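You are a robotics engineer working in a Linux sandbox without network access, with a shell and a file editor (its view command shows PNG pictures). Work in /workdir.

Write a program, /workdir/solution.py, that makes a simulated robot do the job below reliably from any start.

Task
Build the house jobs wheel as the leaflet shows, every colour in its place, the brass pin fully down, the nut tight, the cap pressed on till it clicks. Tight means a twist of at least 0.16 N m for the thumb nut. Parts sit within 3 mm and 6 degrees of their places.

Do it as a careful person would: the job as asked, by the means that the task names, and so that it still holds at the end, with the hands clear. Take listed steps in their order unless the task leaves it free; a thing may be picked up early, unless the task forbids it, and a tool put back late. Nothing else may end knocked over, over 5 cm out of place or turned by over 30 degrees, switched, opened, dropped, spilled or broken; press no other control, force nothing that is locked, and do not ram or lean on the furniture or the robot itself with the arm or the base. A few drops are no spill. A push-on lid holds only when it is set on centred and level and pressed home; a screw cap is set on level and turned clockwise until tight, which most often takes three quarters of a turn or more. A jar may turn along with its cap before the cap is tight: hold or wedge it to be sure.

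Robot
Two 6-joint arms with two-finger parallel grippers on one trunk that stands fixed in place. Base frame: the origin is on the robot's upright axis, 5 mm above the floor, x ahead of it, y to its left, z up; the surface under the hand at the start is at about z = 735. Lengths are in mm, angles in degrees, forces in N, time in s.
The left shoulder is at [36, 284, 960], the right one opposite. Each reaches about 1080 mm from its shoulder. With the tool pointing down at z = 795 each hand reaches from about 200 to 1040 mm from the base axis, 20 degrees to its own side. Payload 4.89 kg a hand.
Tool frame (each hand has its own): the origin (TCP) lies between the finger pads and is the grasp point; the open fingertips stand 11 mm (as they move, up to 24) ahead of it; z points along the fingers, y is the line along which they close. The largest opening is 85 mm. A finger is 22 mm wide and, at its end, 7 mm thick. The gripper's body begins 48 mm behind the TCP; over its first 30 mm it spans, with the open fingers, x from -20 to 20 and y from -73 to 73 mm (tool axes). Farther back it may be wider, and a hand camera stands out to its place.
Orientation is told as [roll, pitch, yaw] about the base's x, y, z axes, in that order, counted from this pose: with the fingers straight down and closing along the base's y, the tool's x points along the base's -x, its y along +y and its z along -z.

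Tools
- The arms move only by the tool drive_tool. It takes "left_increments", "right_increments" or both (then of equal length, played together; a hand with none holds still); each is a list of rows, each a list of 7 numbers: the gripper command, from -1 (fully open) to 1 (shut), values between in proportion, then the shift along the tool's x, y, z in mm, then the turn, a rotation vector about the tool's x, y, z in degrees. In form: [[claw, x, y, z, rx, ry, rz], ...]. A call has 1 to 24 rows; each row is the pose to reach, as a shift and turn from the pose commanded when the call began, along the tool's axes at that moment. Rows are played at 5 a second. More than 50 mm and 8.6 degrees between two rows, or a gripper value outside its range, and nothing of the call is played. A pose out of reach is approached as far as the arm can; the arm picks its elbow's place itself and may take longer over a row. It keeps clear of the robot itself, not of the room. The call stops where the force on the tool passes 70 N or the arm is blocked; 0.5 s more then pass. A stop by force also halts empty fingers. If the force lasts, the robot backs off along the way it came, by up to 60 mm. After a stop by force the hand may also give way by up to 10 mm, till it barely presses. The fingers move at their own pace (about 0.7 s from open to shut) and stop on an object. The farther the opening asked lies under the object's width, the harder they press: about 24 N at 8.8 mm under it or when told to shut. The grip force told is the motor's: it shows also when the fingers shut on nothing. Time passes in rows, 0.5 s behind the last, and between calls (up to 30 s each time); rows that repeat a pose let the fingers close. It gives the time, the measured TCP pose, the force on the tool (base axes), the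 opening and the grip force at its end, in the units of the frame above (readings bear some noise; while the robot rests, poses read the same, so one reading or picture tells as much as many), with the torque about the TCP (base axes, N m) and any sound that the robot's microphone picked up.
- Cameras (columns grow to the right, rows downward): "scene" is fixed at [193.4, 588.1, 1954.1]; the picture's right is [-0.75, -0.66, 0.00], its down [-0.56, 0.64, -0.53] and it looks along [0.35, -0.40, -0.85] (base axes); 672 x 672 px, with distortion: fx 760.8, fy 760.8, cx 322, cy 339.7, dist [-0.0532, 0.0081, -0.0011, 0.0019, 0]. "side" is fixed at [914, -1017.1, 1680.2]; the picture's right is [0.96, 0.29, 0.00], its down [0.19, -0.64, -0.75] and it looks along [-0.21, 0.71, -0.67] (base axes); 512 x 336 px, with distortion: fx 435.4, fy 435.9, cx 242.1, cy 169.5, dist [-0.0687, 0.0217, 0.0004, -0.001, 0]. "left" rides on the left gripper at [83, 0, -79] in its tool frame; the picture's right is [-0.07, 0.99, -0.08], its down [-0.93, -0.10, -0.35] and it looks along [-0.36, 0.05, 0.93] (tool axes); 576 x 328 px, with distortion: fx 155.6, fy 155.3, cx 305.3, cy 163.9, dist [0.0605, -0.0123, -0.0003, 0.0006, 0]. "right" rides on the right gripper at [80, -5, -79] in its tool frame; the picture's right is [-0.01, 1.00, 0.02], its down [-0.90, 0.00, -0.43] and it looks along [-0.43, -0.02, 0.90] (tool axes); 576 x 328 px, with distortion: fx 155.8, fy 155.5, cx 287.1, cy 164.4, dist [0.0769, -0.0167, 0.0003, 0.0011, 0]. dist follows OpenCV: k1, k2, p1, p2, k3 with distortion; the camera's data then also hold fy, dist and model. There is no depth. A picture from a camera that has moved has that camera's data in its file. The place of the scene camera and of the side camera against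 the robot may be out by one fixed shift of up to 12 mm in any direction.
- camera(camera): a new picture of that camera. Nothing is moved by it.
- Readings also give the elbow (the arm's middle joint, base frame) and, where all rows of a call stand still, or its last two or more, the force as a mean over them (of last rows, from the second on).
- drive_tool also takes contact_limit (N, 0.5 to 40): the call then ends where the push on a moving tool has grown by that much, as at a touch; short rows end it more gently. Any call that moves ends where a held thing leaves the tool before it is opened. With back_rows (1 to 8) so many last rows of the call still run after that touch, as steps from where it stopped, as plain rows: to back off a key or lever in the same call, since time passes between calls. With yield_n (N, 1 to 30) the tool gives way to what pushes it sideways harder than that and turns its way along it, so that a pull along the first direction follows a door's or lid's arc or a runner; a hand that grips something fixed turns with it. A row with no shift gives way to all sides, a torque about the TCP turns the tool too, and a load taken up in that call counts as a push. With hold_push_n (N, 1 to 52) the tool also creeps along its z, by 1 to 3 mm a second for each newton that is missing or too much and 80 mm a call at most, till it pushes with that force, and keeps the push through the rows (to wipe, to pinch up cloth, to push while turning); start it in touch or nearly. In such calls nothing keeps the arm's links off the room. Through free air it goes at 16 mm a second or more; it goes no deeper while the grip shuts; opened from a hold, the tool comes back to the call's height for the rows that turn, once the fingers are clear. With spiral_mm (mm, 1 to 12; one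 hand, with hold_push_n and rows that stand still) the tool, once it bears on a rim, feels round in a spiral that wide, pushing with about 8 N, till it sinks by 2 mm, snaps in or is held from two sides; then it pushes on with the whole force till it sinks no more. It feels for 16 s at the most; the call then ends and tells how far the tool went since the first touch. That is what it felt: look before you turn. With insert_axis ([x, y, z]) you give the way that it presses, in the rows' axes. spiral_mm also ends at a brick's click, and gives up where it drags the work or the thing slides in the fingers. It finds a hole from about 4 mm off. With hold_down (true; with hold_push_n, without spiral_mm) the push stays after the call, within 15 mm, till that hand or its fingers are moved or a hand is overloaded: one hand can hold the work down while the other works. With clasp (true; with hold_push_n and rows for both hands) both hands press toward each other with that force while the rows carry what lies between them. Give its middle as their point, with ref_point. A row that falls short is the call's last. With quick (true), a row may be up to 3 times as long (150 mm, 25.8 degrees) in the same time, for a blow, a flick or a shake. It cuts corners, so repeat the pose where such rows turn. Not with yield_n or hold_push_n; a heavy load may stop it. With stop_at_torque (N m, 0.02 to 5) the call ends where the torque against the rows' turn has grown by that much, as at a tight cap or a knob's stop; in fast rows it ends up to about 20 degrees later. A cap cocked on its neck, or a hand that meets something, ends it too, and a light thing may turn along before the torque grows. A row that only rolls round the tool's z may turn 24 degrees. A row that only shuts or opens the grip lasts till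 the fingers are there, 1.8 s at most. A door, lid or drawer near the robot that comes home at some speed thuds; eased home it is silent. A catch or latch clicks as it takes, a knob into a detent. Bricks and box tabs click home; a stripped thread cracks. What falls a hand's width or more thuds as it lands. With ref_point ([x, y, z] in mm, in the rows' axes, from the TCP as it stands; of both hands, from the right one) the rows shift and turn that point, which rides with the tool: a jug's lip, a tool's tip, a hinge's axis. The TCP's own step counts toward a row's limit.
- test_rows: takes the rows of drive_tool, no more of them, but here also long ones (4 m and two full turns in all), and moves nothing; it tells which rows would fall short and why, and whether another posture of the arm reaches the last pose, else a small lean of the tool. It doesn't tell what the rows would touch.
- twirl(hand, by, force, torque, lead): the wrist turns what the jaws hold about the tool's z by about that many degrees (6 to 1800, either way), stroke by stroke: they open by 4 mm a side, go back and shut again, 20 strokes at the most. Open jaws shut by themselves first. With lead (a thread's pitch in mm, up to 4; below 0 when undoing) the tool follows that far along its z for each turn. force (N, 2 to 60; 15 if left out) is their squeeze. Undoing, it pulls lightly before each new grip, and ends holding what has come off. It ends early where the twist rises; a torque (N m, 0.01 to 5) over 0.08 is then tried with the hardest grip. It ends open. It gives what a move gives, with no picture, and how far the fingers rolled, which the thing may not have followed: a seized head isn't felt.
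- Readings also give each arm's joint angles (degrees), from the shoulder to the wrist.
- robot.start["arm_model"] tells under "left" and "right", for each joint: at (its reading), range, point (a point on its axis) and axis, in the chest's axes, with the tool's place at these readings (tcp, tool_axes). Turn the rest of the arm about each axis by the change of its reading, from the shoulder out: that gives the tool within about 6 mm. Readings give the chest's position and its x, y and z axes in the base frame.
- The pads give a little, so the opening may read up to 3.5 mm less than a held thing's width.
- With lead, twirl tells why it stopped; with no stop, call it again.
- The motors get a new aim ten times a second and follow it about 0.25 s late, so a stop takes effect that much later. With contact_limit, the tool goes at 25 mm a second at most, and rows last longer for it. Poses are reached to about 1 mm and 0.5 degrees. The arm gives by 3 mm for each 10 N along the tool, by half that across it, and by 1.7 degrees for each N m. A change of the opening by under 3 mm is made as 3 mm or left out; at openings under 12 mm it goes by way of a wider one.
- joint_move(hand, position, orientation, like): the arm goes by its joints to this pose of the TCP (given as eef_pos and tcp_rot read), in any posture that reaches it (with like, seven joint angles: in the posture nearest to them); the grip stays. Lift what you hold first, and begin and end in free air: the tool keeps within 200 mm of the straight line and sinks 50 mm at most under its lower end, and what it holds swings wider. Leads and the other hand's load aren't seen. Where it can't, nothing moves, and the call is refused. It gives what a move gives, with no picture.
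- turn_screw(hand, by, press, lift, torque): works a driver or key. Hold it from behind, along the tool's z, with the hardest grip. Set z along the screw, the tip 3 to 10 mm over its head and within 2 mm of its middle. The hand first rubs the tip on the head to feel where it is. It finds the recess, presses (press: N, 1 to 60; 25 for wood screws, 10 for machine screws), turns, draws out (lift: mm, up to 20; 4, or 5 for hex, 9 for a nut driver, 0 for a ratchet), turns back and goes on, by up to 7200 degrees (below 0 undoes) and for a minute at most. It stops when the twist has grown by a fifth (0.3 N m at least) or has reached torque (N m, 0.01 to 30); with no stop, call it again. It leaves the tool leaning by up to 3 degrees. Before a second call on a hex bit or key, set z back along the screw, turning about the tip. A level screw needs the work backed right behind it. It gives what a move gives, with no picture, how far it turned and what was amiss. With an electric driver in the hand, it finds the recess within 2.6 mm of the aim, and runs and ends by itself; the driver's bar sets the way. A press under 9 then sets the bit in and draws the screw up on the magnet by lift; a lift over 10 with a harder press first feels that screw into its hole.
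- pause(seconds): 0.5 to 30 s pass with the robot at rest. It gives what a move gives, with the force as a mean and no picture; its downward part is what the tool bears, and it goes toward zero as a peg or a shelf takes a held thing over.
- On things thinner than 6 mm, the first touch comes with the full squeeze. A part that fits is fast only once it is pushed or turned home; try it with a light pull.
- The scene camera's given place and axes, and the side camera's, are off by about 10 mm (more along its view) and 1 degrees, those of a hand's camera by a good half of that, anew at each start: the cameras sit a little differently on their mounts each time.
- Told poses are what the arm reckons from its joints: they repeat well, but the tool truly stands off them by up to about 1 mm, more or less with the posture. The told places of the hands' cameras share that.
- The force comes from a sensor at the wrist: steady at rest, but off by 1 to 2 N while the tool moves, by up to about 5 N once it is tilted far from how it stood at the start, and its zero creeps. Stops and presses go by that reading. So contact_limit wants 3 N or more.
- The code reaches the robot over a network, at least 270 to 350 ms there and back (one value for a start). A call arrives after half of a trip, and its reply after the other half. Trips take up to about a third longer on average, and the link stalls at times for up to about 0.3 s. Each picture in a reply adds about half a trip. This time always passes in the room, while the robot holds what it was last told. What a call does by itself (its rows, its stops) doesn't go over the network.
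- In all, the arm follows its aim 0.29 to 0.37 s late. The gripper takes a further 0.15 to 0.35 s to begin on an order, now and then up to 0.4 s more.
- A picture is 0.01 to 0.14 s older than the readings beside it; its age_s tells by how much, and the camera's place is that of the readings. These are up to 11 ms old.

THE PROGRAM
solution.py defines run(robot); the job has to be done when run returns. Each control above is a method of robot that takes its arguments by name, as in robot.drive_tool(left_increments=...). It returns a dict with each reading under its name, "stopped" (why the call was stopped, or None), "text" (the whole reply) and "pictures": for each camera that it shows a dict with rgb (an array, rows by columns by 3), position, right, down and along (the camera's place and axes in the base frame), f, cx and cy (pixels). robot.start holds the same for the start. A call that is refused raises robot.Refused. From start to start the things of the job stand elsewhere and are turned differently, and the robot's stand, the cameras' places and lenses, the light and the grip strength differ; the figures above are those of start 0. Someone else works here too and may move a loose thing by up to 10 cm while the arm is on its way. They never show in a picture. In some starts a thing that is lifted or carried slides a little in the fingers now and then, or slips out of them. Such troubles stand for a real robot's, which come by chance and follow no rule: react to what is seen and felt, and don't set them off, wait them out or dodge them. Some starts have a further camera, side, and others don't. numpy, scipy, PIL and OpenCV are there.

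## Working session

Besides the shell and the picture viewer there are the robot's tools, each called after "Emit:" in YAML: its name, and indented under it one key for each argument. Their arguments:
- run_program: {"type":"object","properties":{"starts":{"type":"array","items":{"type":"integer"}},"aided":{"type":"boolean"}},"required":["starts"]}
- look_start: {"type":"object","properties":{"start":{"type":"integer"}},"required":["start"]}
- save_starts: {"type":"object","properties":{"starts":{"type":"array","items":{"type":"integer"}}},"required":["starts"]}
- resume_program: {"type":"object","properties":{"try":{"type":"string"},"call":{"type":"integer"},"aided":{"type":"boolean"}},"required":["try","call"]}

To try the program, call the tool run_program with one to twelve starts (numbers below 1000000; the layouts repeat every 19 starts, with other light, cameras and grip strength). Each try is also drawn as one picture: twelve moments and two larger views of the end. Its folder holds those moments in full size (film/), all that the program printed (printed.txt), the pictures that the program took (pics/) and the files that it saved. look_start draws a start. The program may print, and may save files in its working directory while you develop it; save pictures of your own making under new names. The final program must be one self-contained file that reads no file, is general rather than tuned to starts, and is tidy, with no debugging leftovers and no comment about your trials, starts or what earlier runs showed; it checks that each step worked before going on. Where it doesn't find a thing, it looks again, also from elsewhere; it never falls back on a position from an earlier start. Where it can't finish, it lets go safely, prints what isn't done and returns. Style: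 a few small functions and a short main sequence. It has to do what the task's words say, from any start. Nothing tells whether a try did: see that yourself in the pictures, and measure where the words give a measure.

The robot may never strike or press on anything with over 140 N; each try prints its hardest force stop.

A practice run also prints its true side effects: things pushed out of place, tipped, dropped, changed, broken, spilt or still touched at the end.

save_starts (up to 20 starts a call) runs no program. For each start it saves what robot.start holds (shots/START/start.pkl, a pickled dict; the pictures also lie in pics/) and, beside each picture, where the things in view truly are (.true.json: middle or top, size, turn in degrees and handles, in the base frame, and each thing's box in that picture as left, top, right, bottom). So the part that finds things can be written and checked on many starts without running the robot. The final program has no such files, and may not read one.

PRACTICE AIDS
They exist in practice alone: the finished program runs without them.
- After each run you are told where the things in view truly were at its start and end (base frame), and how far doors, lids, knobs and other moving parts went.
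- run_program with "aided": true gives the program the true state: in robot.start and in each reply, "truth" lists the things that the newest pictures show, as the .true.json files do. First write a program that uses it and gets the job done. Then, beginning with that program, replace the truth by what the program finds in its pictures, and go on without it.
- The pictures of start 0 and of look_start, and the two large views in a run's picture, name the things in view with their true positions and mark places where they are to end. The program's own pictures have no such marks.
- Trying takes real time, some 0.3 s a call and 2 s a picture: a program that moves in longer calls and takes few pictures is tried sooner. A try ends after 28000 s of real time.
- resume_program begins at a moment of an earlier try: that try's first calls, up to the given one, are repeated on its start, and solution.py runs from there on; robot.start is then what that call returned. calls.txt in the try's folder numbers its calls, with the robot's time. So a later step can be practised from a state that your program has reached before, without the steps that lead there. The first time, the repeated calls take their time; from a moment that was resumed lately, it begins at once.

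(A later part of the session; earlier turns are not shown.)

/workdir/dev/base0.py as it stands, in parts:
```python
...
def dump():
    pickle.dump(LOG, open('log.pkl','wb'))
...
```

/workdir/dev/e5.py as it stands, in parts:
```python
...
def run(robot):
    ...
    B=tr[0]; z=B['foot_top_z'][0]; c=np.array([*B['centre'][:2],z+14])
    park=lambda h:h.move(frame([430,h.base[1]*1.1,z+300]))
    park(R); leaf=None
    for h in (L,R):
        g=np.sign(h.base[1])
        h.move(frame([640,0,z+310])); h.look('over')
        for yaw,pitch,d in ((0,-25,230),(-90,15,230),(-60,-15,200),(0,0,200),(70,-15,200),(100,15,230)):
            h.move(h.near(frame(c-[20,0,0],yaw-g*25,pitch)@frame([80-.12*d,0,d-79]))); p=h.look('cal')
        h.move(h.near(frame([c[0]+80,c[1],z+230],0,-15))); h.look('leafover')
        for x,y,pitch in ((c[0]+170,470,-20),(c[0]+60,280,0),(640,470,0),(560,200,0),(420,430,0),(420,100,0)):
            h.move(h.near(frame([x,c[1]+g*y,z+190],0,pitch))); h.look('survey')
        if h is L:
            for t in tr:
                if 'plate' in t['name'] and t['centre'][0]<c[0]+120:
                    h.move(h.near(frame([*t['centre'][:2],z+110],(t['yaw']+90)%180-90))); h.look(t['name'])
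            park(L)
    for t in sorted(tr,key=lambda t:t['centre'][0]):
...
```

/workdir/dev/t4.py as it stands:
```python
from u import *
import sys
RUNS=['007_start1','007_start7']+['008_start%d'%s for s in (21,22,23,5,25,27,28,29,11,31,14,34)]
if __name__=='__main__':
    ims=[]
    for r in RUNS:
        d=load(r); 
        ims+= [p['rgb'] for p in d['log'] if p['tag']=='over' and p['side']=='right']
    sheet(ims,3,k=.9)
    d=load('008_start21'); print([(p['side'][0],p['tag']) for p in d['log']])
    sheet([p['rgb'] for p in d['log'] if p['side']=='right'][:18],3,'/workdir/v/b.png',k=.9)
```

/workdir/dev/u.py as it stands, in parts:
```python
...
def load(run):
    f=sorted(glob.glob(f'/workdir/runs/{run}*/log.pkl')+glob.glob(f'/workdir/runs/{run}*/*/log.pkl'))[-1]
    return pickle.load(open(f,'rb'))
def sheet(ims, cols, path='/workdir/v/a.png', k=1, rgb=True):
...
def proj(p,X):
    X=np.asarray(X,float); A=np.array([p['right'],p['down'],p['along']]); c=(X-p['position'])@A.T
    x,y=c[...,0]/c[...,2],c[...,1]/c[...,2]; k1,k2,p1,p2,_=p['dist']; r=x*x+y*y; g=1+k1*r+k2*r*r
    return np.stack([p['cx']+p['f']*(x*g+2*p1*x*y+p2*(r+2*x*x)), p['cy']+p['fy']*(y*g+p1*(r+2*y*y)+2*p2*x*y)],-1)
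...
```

View /workdir/v/a.png

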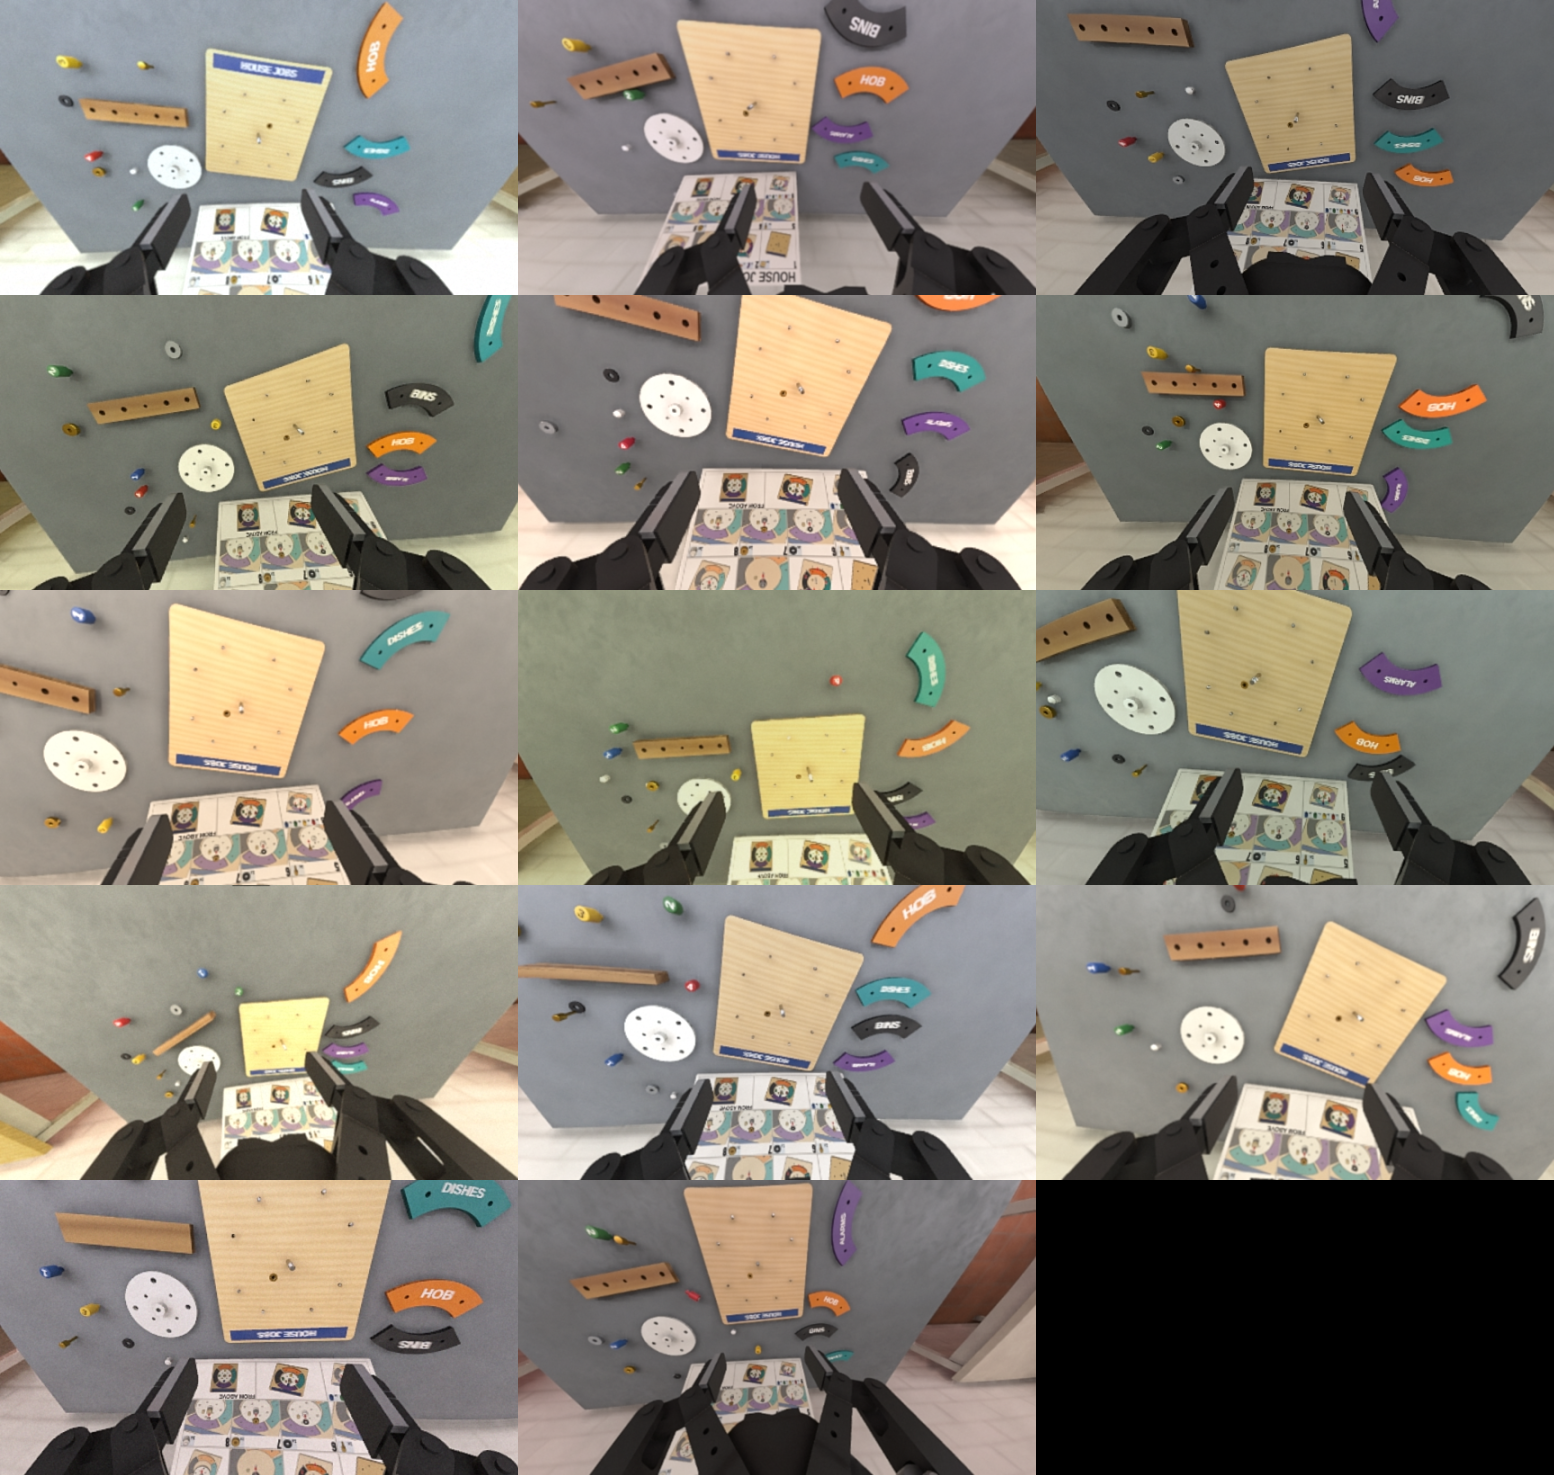

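View /workdir/v/b.png

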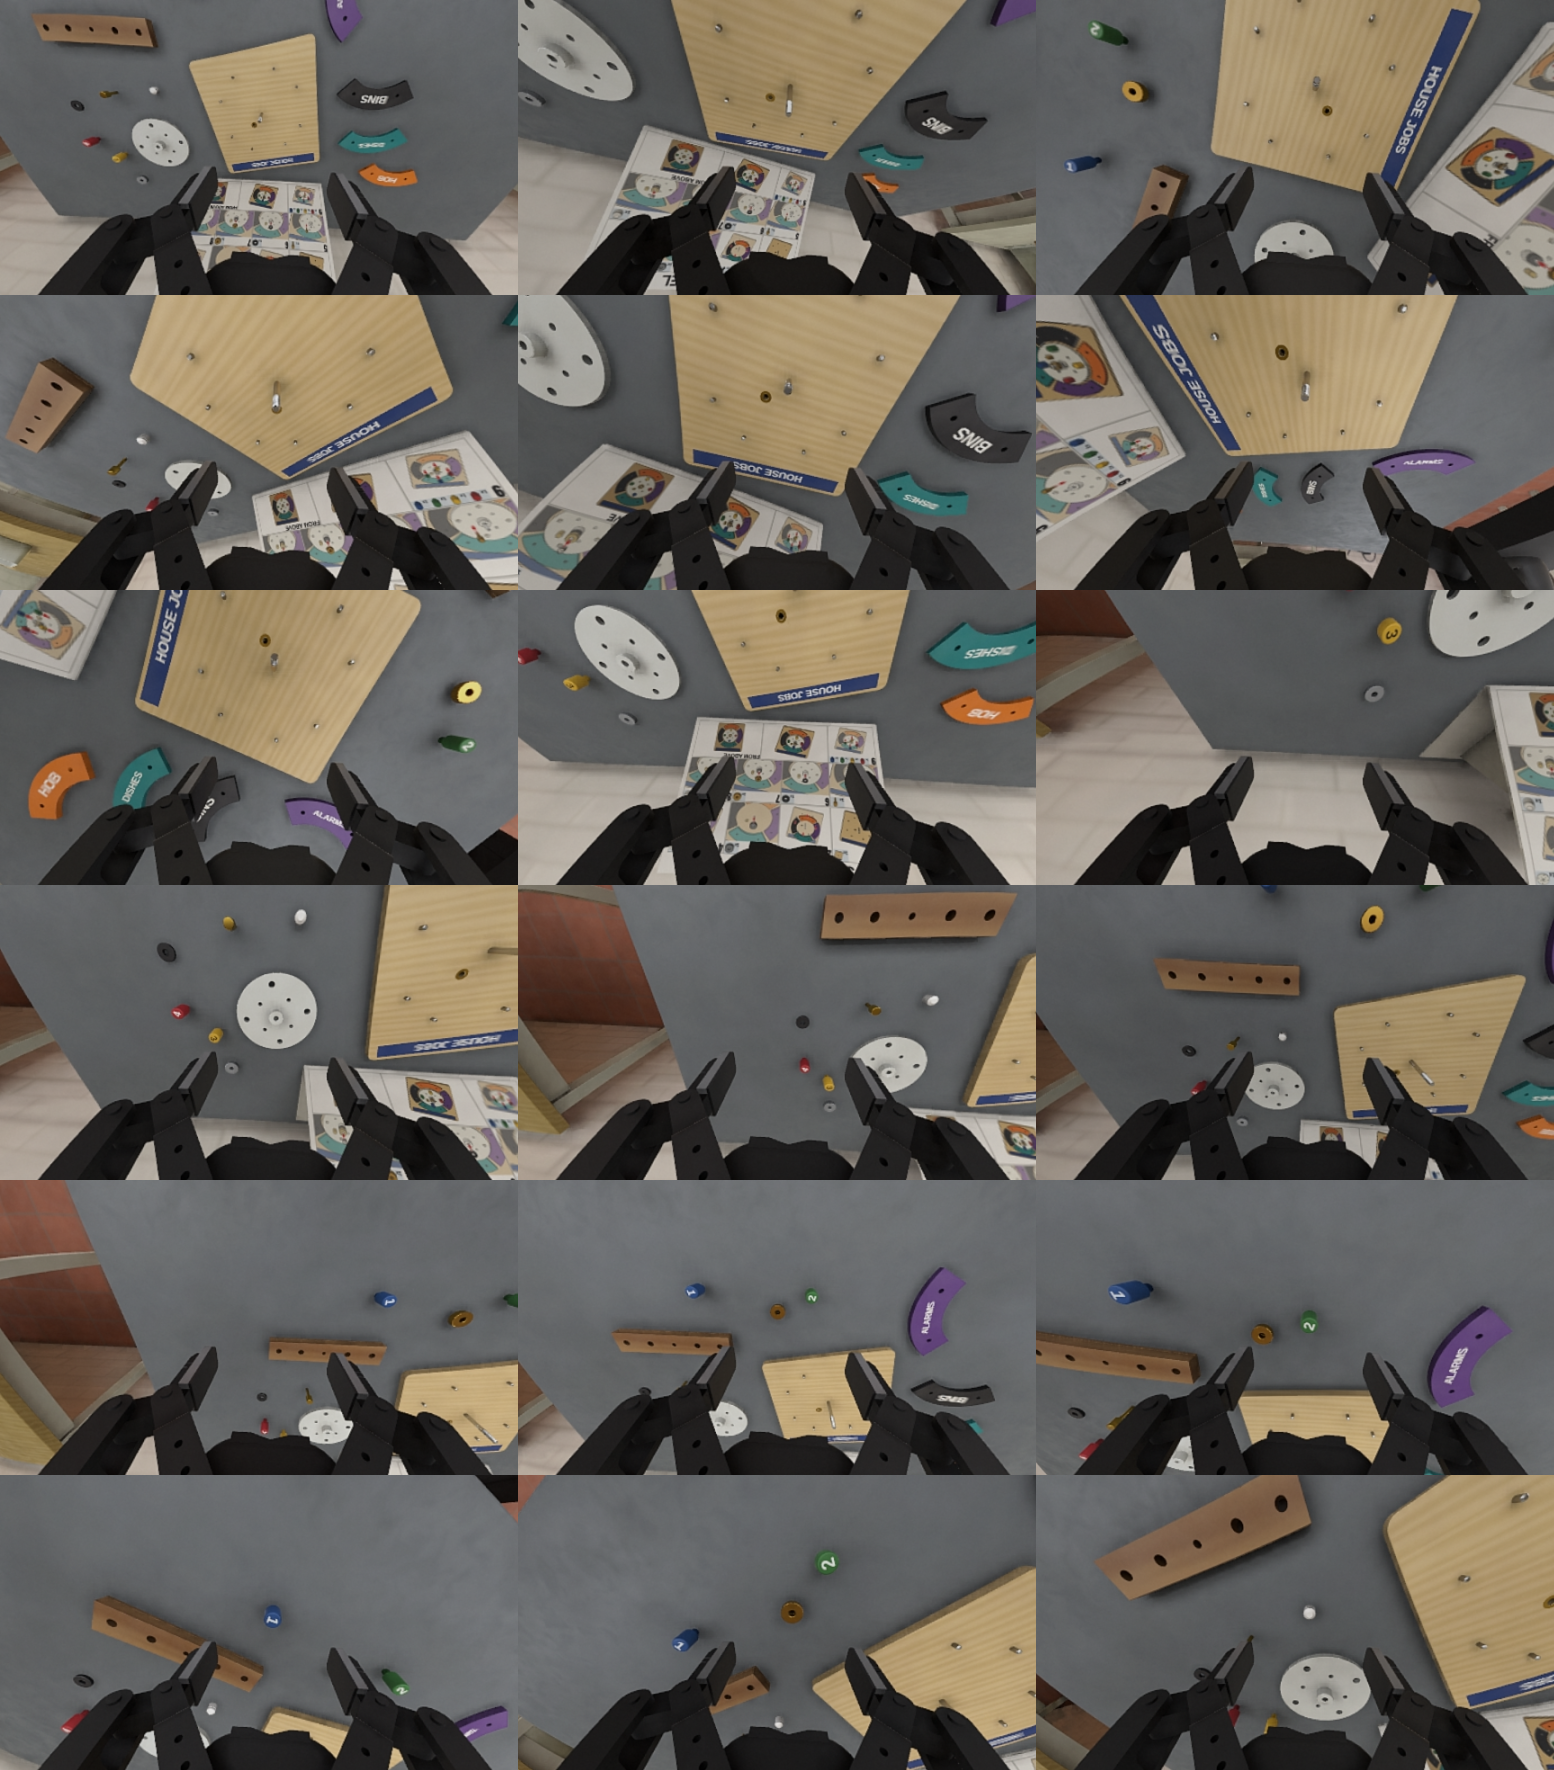

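```bash
cd /workdir/dev && cat > core.py <<'E'
import cv2
import numpy as np
from numpy.linalg import inv, norm
from scipy import ndimage
from scipy.optimize import least_squares
from scipy.spatial.transform import Rotation

UP = np.array([0, 0, 1.0])

def frame(at=(0, 0, 0), yaw=0, pitch=0):
    (c, C), (s, S) = np.cos(np.radians([yaw, pitch])), np.sin(np.radians([yaw, pitch]))
    return np.array([[c * C, -s, c * S, at[0]], [s * C, c, s * S, at[1]], [-S, 0, C, at[2]], [0, 0, 0, 1]])

def nudge(six):
    pose = frame(six[:3])
    pose[:3, :3] = cv2.Rodrigues(np.radians(six[3:6]))[0]
    return pose

def apply(pose, points):
    return np.asarray(points) @ pose[:3, :3].T + pose[:3, 3]

def heading(pose):
    return np.degrees(np.arctan2(pose[1, 0], pose[0, 0]))

def polar(radius, angle, z=0):
    a = np.radians(angle)
    return np.stack(np.broadcast_arrays(radius * np.cos(a), radius * np.sin(a), z), -1)

def circle(radius, z=0, n=24):
    return polar(radius, np.arange(n) * 360 / n, z)

def box(x0, x1, y, z=0):
    return np.array([[x0, -y, z], [x1, -y, z], [x1, y, z], [x0, y, z]], float)

def outline(corners, step=8):
    runs = [np.linspace(a, b, int(norm(b - a) / step) + 2) for a, b in zip(corners, np.roll(corners, -1, 0))]
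    return np.concatenate([np.stack([run[:-1], run[1:]], 1) for run in runs])

def tip(width):
    return np.sqrt(57 ** 2 - (width / 2 - 6) ** 2) - 32.9

def hand_gap(points, width, n=9):
    w, t = width / 2, tip(width)
    boxes = np.array([[-11, w, -t, 11, w + 8, 40], [-14, w, 28 - t, 14, w + 22, 60], [-20, 0, 42 - t, 20, w + 32, 80],
                      [-105, 0, 62, 55, 45, 125], [-55, 0, 125, 55, 55, 300]])[:n]
    p = np.array(points, float)[..., None, :]
    p[..., 1] = abs(p[..., 1])
    out = np.maximum(boxes[:, :3] - p, p - boxes[:, 3:])
    return (norm(out.clip(0), axis=-1) + out.max(-1).clip(None, 0)).min(-1)

def camera_frame(picture):
    pose = frame(picture['position'])
    pose[:3, :3] = Rotation.from_matrix(np.transpose([picture[k] for k in ('right', 'down', 'along')])).as_matrix()
    return pose

class View:
    def __init__(self, picture, hand, mount, width):
        self.lens, self.hand, self.mount, self.width = picture, hand, mount, width
        self.rgb = picture['rgb'].astype(np.float32)

    @property
    def camera(self):
        return self.hand @ self.mount

    def project(self, points):
        lens = self.lens
        k1, k2, p1, p2 = lens['dist'][:4]
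        local = apply(inv(self.camera), points)
        x, y = np.moveaxis(local[..., :2] / local[..., 2:].clip(1), -1, 0)
        r = np.minimum(x * x + y * y, (0.6 * self.rgb.shape[1] / lens['f']) ** 2)
        gain = 1 + k1 * r + k2 * r * r + 2 * (p1 * y + p2 * x).clip(-.1, .1)
        return np.stack([lens['cx'] + lens['f'] * (x * gain + p2 * r), lens['cy'] + lens['fy'] * (y * gain + p1 * r)], -1)

    def pixels(self, where):
        return cv2.remap(self.rgb, where.astype(np.float32), None, cv2.INTER_CUBIC, borderValue=(np.nan,) * 3)

    def hidden(self, points):
        eye = self.mount[:3, 3]
        rays = apply(inv(self.hand), points) - eye
        return np.min([hand_gap(eye + rays * (x - eye[0]) / rays[..., :1].clip(1), self.width, 3) for x in (-12, 0, 11)], 0) < 3

    def edges(self, segments, tint, reach):
        ends = self.project(segments)
        normal = (ends[:, 1] - ends[:, 0])[:, ::-1] * [-1, 1]
        normal /= norm(normal, axis=1, keepdims=True) + 1e-9
        steps = np.arange(-reach - 1.5, reach + 1.6, .5)
        line = self.pixels(ends.mean(1)[:, None] + steps[:, None] * normal[:, None]) @ np.float32(tint)
        fall = np.nan_to_num(-ndimage.gaussian_filter1d(line, 1.2, order=1, mode='nearest'))
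        best = fall[:, 3:-3].argmax(1) + 3
        a, b, c = (fall[np.arange(len(best)), best + i] for i in (-1, 0, 1))
        seen = np.isfinite(line[:, len(steps) // 2]) & ~self.hidden(segments.mean(1))
        found = seen & (b > np.maximum(a, c)) & (np.minimum(a, c) > 1)
        offset = steps[best] + .25 * (a - c) / np.minimum(a - 2 * b + c, -1e-6)
        return found, (ends.mean(1) + offset[:, None] * normal)[found], normal[found], seen.sum()

def fit(views, model, guess, tint, reaches):
    def misses(x):
        middles = model(x).mean(1)
        return [((view.project(middles[found]) - spot) * normal).sum(1) for view, (found, spot, normal, _) in zip(views, edges)]
    x = np.array(guess, float)
    for reach in reaches:
        segments = model(x)
        edges = [view.edges(segments, tint, reach) for view in views]
        x = x + least_squares(lambda d: np.concatenate([*misses(x + d), .02 * d]), 0 * x, loss='cauchy', f_scale=reach / 5, max_nfev=15).x
    return x, [np.sum(abs(miss) < .8) / max(edge[3], 12) for miss, edge in zip(misses(x), edges)], misses(x)

POST = np.array([-15, 0, 0])
BOARD = np.concatenate([outline(box(-150, 150, 135)), outline(box(117.6, 143.2, 119.5, 1)[::-1])])
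BOARD = BOARD[(abs(BOARD.mean(1)[:, :2]) < [138, 123]).any(1)] - POST
E
cat > t5.py <<'E'
from core import *
from u import load,sheet
from t4 import RUNS
import time,pickle,sys
np.set_printoptions(precision=2,suppress=True,linewidth=170)
def handpose(r,side):
    T=frame(r[side+'_eef_pos']); T[:3,:3]=Rotation.from_euler('xyz',r[side+'_tcp_rot'],degrees=True).as_matrix(); return T
def views(d,side,tag=None,mount=None):
    told=inv(handpose(d['start'],side))@camera_frame(d['start']['pictures'][side])
    return [View(p,camera_frame(p)@inv(told),told if mount is None else mount,85) for p in d['log'] if p['side']==side and (tag is None or p['tag'] in tag)]
def tboard(d):
    B=d['truth'][0]; k=max(B['size'][:2])/300
    return frame([*B['centre'][:2],B['foot_top_z'][0]+14*k],B['yaw']+90)@frame([-15*k,0,0]),k
if __name__=='__main__':
  out={}
  tint=eval(sys.argv[1])
  for r in RUNS:
    d=load(r); T,k=tboard(d)
    for side in('left','right'):
        V=views(d,side,['cal']); told=V[0].mount
        def model(x):
            for v in V: v.mount=told@nudge(x[5:])
            return apply(frame(x[:3],x[3]),BOARD*x[4]/100)
        t=time.time()
        x0=[*(T[:2,3]+np.random.uniform(-12,12,2)),749,heading(T)+np.random.uniform(-3,3),100,0,0,0,0,0,0]
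        x,q,m=fit(V,model,x0,(1,0,-1),(25,15,8))
        x,q,m=fit(V,model,x,tint,(4,2))
        print(r,side[0],x[:5]-[*T[:3,3],heading(T),100*k],x[5:],np.array(q),'%.2f %.1fs'%(np.median(abs(np.concatenate(m))),time.time()-t),round(V[0].lens['f']))
        out[r,side]=(x,told@nudge(x[5:]))
  pickle.dump(out,open('cal.pkl','wb'))
E
python t5.py "(.7,.5,-.2)"; python -c "
from u import *
print(load('008_start21')['truth'][:3])"
```

```text
007_start1 l [-0.71  1.09 -1.49  0.47  0.56] [-10.17   0.5   -3.85   0.29   0.52  -0.27] [0.99 0.99 1.   0.98 1.   0.97] 0.11 0.2s 130
007_start1 r [-0.63  0.79 -1.02  0.31  0.22] [ 2.96  0.15 -2.03 -0.59  0.13  0.21] [0.99 0.99 0.95 0.99 1.   0.99] 0.11 0.2s 162
007_start7 l [-15.    -5.23  25.75   3.72  -5.04] [-8.15 14.98 -8.93  0.08  0.83 -4.59] [0.21 0.99 0.61 0.27 0.36 0.43] 0.54 0.4s 209
007_start7 r [-27.75  10.45  -0.24  -1.24   0.45] [-3.55 -5.27  2.5   0.13  0.43 -0.17] [1.   1.   0.97 1.   1.   0.99] 0.12 0.3s 152
008_start21 l [ 0.19  0.16  0.05 -0.18  0.55] [ 3.57  0.1  -1.73 -0.06  0.11  0.17] [0.93 0.98 0.99 0.99 1.   1.  ] 0.15 0.2s 206
008_start21 r [ 0.99  0.13 -0.16 -0.48  0.13] [-1.66  5.36 -7.37 -0.21  0.22  0.17] [1.   1.   1.   1.   1.   0.98] 0.12 0.2s 177
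008_start22 l [ 0.14 -0.15 -0.76  0.07  0.45] [-2.65 -1.31 -2.    0.28  0.69 -0.61] [0.95 0.99 1.   0.99 0.99 0.99] 0.13 0.2s 136
008_start22 r [ 0.42 -0.26 -0.56 -0.38  0.19] [-0.2   0.12 -0.05 -0.26 -0.71 -0.26] [1.   0.97 1.   0.99 1.   0.99] 0.11 0.2s 178
008_start23 l [ 0.61 -0.07 -0.46  0.34 -0.3 ] [ 0.04  0.08  1.79 -0.19 -0.15  0.23] [1.   1.   0.99 1.   1.   0.99] 0.12 0.2s 218
008_start23 r [ 0.13 -0.4  -0.75  0.21  0.56] [-0.65  2.52  4.63 -0.75 -0.64 -0.07] [1.   1.   1.   0.99 1.   1.  ] 0.12 0.2s 196
008_start5 l [-0.05 -0.15 -0.1   0.59  0.88] [-1.51  0.61 -8.37 -0.49  0.52 -0.07] [0.96 1.   1.   0.99 0.99 1.  ] 0.09 0.2s 118
008_start5 r [-0.27  0.17 -0.18  0.42  0.33] [ 3.69 -0.09  3.73  0.31  0.32 -0.1 ] [1.   1.   1.   1.   0.99 0.99] 0.11 0.2s 152
008_start25 l [-0.45  0.38  0.23  0.43  0.31] [-6.84  2.14 -6.68 -1.16  0.17 -0.22] [0.94 0.99 0.98 1.   1.   0.97] 0.11 0.2s 139
008_start25 r [-0.35  0.65 -0.33  0.26 -0.22] [ 1.07 -2.68 10.9  -0.76  0.54  0.42] [0.99 1.   1.   1.   1.   0.99] 0.10 0.2s 213
008_start27 l [-0.17  0.1  -0.5  -0.3   0.28] [-2.62 -1.43 -5.61 -0.41 -0.42 -0.12] [0.99 1.   1.   0.99 1.   0.99] 0.11 0.2s 190
008_start27 r [-0.22 -0.06 -0.25 -0.17 -0.18] [ 4.03  4.16 -1.76 -0.06  0.59  0.08] [0.99 0.99 1.   0.99 0.98 1.  ] 0.10 0.2s 189
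008_start28 l [ 0.11 -0.38  0.23  0.16  0.61] [ 4.32 -1.22  2.96 -0.13  0.81 -0.02] [0.84 0.99 1.   1.   1.   1.  ] 0.16 0.2s 146
008_start28 r [ 0.11 -0.55 -0.39  0.09 -0.16] [-4.43 -1.17 -2.69 -0.27  0.25 -0.43] [0.99 1.   1.   1.   1.   0.99] 0.10 0.2s 206
008_start29 l [-0.01  0.5  -0.22  0.19  0.7 ] [  1.09   0.12 -11.47  -0.04  -0.23  -0.34] [0.9  1.   1.   0.99 0.99 1.  ] 0.17 0.2s 210
008_start29 r [ 0.41  0.3  -0.51  0.28  0.29] [ 0.09  3.79 -1.15  0.24  0.2  -0.49] [0.94 0.99 1.   1.   0.99 1.  ] 0.12 0.2s 134
008_start11 l [0.84 0.49 0.35 0.59 0.72] [-0.14  6.47 12.13 -0.52  0.6  -0.27] [1.   1.   0.99 0.99 0.99 1.  ] 0.15 0.3s 229
008_start11 r [ 0.57  0.76 -0.13  0.66 -0.37] [  4.37  -8.67 -14.94  -0.36   0.69  -0.63] [0.98 1.   1.   0.99 1.   1.  ] 0.14 0.2s 180
008_start31 l [-0.09 -0.43 -0.13  0.04  0.46] [ 3.69  2.77  1.32 -0.11 -0.1   0.11] [0.99 1.   1.   1.   1.   0.96] 0.13 0.2s 181
008_start31 r [-0.22 -0.15 -0.26  0.38  0.39] [-0.45  4.27 -7.28  0.21  0.03  0.26] [1.   1.   1.   0.99 0.99 0.99] 0.14 0.2s 195
008_start14 l [ 0.36  0.53 -0.39 -0.23 -0.1 ] [-1.83  7.5  -2.39 -0.55 -0.17 -0.15] [1.   1.   1.   1.   1.   0.99] 0.10 0.2s 123
008_start14 r [ 1.45  0.86 -0.98 -0.39  0.37] [ 0.99  1.29  6.53  0.2   0.17 -0.23] [0.99 1.   1.   1.   1.   1.  ] 0.13 0.2s 205
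008_start34 l [-0.61  1.17 -0.57  0.05  0.52] [ 3.7   0.12 -5.08  0.08 -0.09 -0.08] [0.99 1.   1.   0.99 0.98 0.99] 0.12 0.2s 213
008_start34 r [ 0.22  1.43  0.11 -0.54  0.48] [-0.13  4.16 -6.39  0.2   0.25  0.27] [0.99 0.99 0.92 0.99 1.   0.99] 0.12 0.2s 128
[{'name': 'jobs board', 'centre': [685.0, -27.0, 779.0], 'size': [263.0, 292.0, 73.0], 'yaw': -77.0, 'tilt': 0, 'foot_top_z': [743.0, 815.0]}, {'name': 'dishes plate', 'centre': [734.0, 252.0, 747.0], 'size': [160.0, 62.0, 9.0], 'yaw': -84.0, 'tilt': 0, 'foot_top_z': [743.0, 751.0]}, {'name': 'bins plate', 'centre': [622.0, 220.0, 747.0], 'size': [160.0, 62.0, 9.0], 'yaw': -92.0, 'tilt': 0, 'foot_top_z': [743.0, 751.0]}]
```

```bash
cd /workdir/dev && cat > t6.py <<'E'
from t5 import *
CAL=pickle.load(open('cal.pkl','rb'))
def grid(centre,half,step):
    g=np.arange(-half,half+step/2,step); return np.stack(np.meshgrid(g,g,[0]),-1)[:,:,0]+centre
def table(v,z):
    c=v.pixels(v.project(grid([700,0,z],500,20))); P=grid([700,0,z],500,20); ok=np.isfinite(c[...,0])&~v.hidden(P)&(abs(P[...,0]-680)<330)
    return np.median(c[ok],0)
def feat(c,t):
    l=np.log((c.clip(0)+8)/(t+8)); a=l[...,0]-(l[...,1]+l[...,2])/2; b=(l[...,1]-l[...,2])*.866
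    return np.stack([l.max(-1),np.hypot(a,b),np.degrees(np.arctan2(b,a))],-1)
if __name__=='__main__':
  S={}; ims={}
  for r in RUNS:
    d=load(r); T,k=tboard(d); z=T[2,3]-14*k
    for side in('left','right'):
        if (r,side)==('007_start7','left'): continue
        for v in views(d,side,None,CAL[r,side][1]):
            tag=v.lens['tag']; c=[t for t in d['truth'] if t['name']==tag]
            if tag=='over':
                S.setdefault('wood',[]).append(feat(np.nanmedian(v.pixels(v.project(apply(T,grid([0,0,0],100,10)))),(0,1)),table(v,z))); S.setdefault('table',[]).append(table(v,z))
            if not c: continue
            t=min(c,key=lambda t:norm(t['centre'][:2]-v.hand[:2,3]))
            top=np.r_[t['centre'][:2],t['foot_top_z'][1]]
            if 'plate' in tag: P=apply(frame(top,t['yaw']+90),polar(np.array([[86],[120]]),np.arange(-36,37,6))*k-[92.9*k,0,0])
            elif 'rota' in tag: P=(top-[0,0,14]+circle(46*k))[None]
            else: P=(top+circle(min(t['size'][:2])*.36))[None]
            S.setdefault(tag,[]).append(feat(np.nanmedian(v.pixels(v.project(P)),(0,1)),table(v,z)))
            if t['size'][0]<45:
                u=v.project(np.array(t['centre'],float)); s=v.lens['f']/160
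                ims.setdefault(tag,[]).append(np.nan_to_num(v.pixels(grid([0,0,0],22,.4)[...,:2]*s+u)))
  for n,f in S.items():
    f=np.array(f)
    if n=='room peg': print(f[np.argsort(f[:,2])].T)
    else: print(n,len(f),np.nanmin(f,0),np.nanmedian(f,0),np.nanmax(f,0))
  sheet([i for n in ims for i in ims[n]],14)
E
python t6.py
```

```text
wood 27 [ 0.4   0.31 34.87] [ 0.5   0.37 41.16] [ 0.69  0.47 58.78]
table 27 [93.09 95.02 95.94] [124.43 126.49 122.72] [159.69 158.89 160.49]
hob plate 11 [ 0.41  0.94 30.54] [ 0.56  1.09 35.97] [ 0.8   1.46 42.4 ]
dishes plate 10 [   0.      0.62 -179.63] [   0.12    0.7  -175.34] [  0.22   0.92 179.8 ]
[[   0.18   -0.11    0.16    0.14    0.09   -0.01    0.19    0.18    0.14    0.05    0.24    0.2     0.09    0.45    0.19    0.04    0.31    0.39    0.19    0.3
     0.26    0.37    0.3     0.27    0.43    0.18    0.47    0.64    0.43    0.6     0.48    0.57    0.52    0.61    0.57    0.52    0.41    0.5     0.4     0.03
    -0.01    0.06    0.03   -0.22    0.     -0.07   -0.31   -0.08    0.05    0.09   -0.05    0.     -0.08]
 [   0.81    0.61    0.65    0.65    0.63    0.67    0.8     0.62    0.68    0.72    0.7     0.68    0.7     1.06    0.85    0.92    0.94    0.89    0.92    1.19
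     0.97    1.06    0.96    1.06    1.11    1.25    1.25    1.19    0.97    1.09    1.06    0.88    1.27    1.62    1.19    1.36    1.25    0.78    1.13    0.5
     0.48    0.43    0.37    0.4     0.55    0.47    0.47    0.41    0.44    0.48    0.5     0.44    0.51]
 [-151.75 -148.08 -147.77 -147.25 -146.17 -145.66 -145.14 -143.57 -143.47 -142.55 -140.96 -140.53 -138.01   -8.64   -4.57   -1.92   -1.      0.24    1.04    5.54
     7.3     7.57    7.62    9.56    9.84   12.17   14.97   48.55   49.49   49.54   50.33   50.79   52.59   52.81   53.38   53.88   55.33   57.45   59.63  107.39
   111.09  114.25  114.58  117.55  118.53  118.75  118.79  119.28  120.03  122.03  122.38  122.44  137.67]]
stop pin 12 [-0.21  0.84 40.58] [ 0.03  0.97 46.02] [ 0.44  1.28 51.36]
washer 12 [ -1.01   0.03 -55.84] [-0.78  0.06 11.9 ] [-0.62  0.08 28.97]
thumb nut 13 [-0.28  0.97 43.78] [ 0.1   1.25 47.96] [ 0.42  1.52 49.  ]
rota wheel 13 [   0.47    0.01 -132.29] [ 0.57  0.04 35.5 ] [  0.77   0.07 100.14]
end cap 9 [   0.48    0.01 -119.59] [ 0.55  0.04 25.36] [ 0.72  0.06 68.63]
spacer 11 [   0.02    0.01 -112.14] [ 0.15  0.02 17.63] [  0.33   0.03 179.88]
bins plate 8 [ -0.69   0.03 -17.87] [-0.54  0.05 -2.94] [-0.43  0.07 61.31]
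alarms plate 7 [ -0.02   0.35 -84.92] [  0.09   0.4  -78.36] [  0.2    0.47 -66.58]
```

View /workdir/v/a.png

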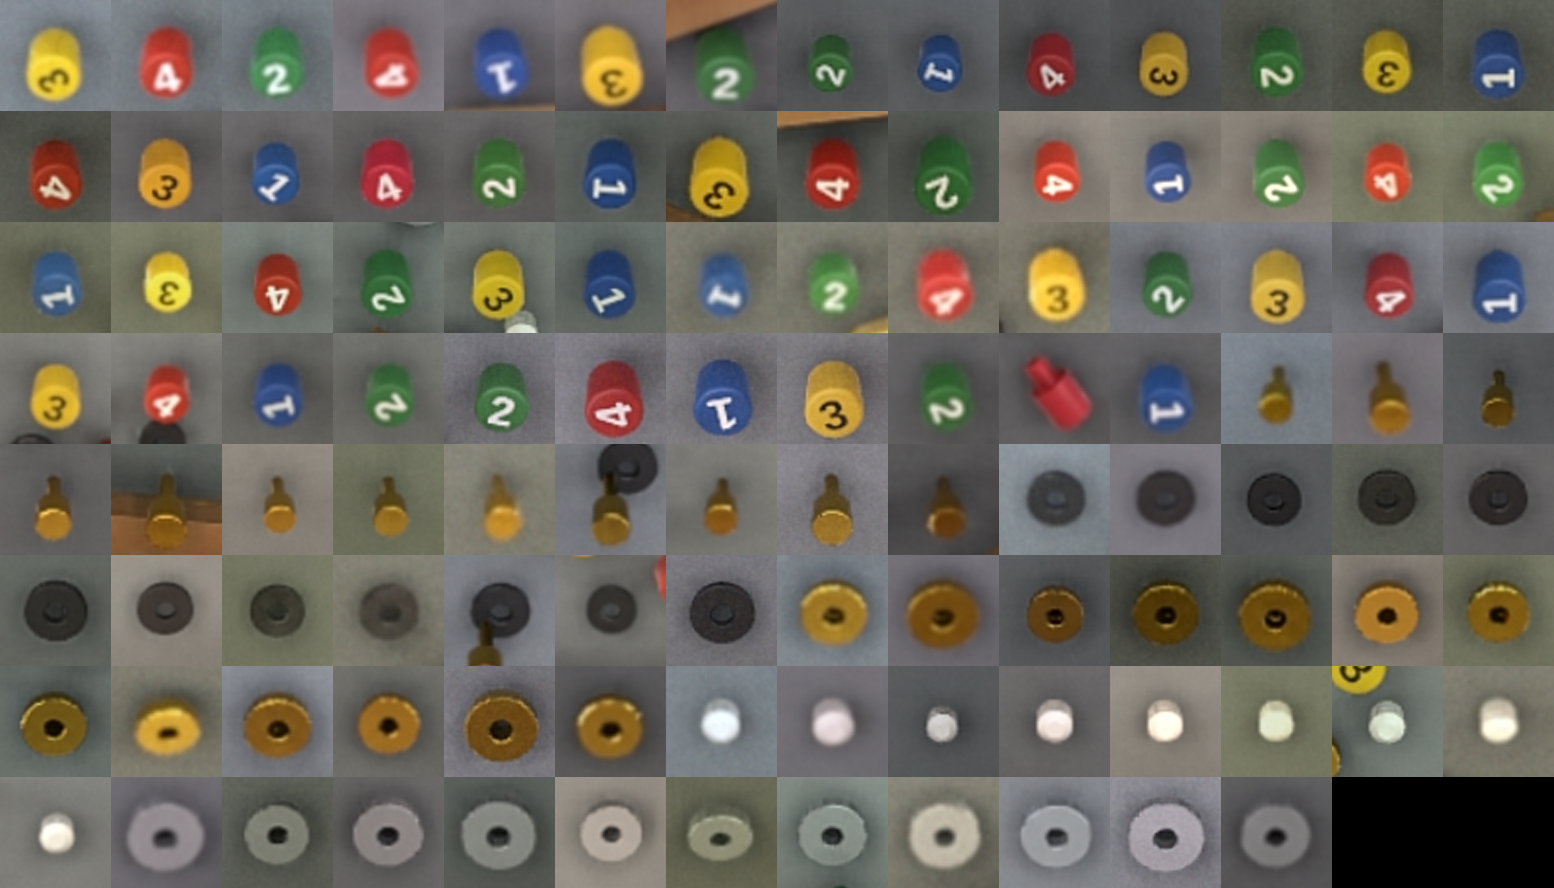

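```bash
cd /workdir/dev && cat > t7.py <<'E'
from t6 import *
from u import facing
# low-angle looks at the parts to settle their profiles, and the leaflet views
ims=[]
for name in('thumb nut','stop pin','end cap','room peg','spacer','washer'):
    C=[]
    for r in RUNS:
        d=load(r); T,k=tboard(d)
        for v in views(d,'right',None,CAL[r,'right'][1]):
            for t in d['truth']:
                if t['name']!=name: continue
                c=np.array(t['centre'],float); e=v.camera[:3,3]-c
                if not np.isfinite(v.pixels(v.project(c+circle(25)[None]))).all() or v.hidden(c+circle(20)).any(): continue
                el=np.degrees(np.arcsin(e[2]/norm(e))); s=norm(v.project(c+UP)-v.project(c))
                u=np.cross(-e,UP); u/=norm(u); w=np.cross(-e/norm(e),u); g=np.arange(-25*5,25*5)/5*k
                if el<50: C.append((s*np.cos(np.radians(el)),el,np.nan_to_num(v.pixels(v.project(c+g[None,:,None]*u+g[:,None,None]*w)))))
    C.sort(key=lambda c:-c[0])
    for s,el,im in C[:6]: cv2.putText(im,'%d'%el,(3,14),0,.5,(255,255,0),1); ims.append(im)
sheet(ims[:24],6)
ims=[]
for r in RUNS[:12]:
    d=load(r); V=views(d,'right',['leafover','leaf'],CAL[r,'right'][1]); ims+=[V[0].rgb,V[min(2,len(V)-1)].rgb]
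sheet(ims,4,'/workdir/v/b.png',k=.75)
E
python t7.py
```

```text
(no output)
```

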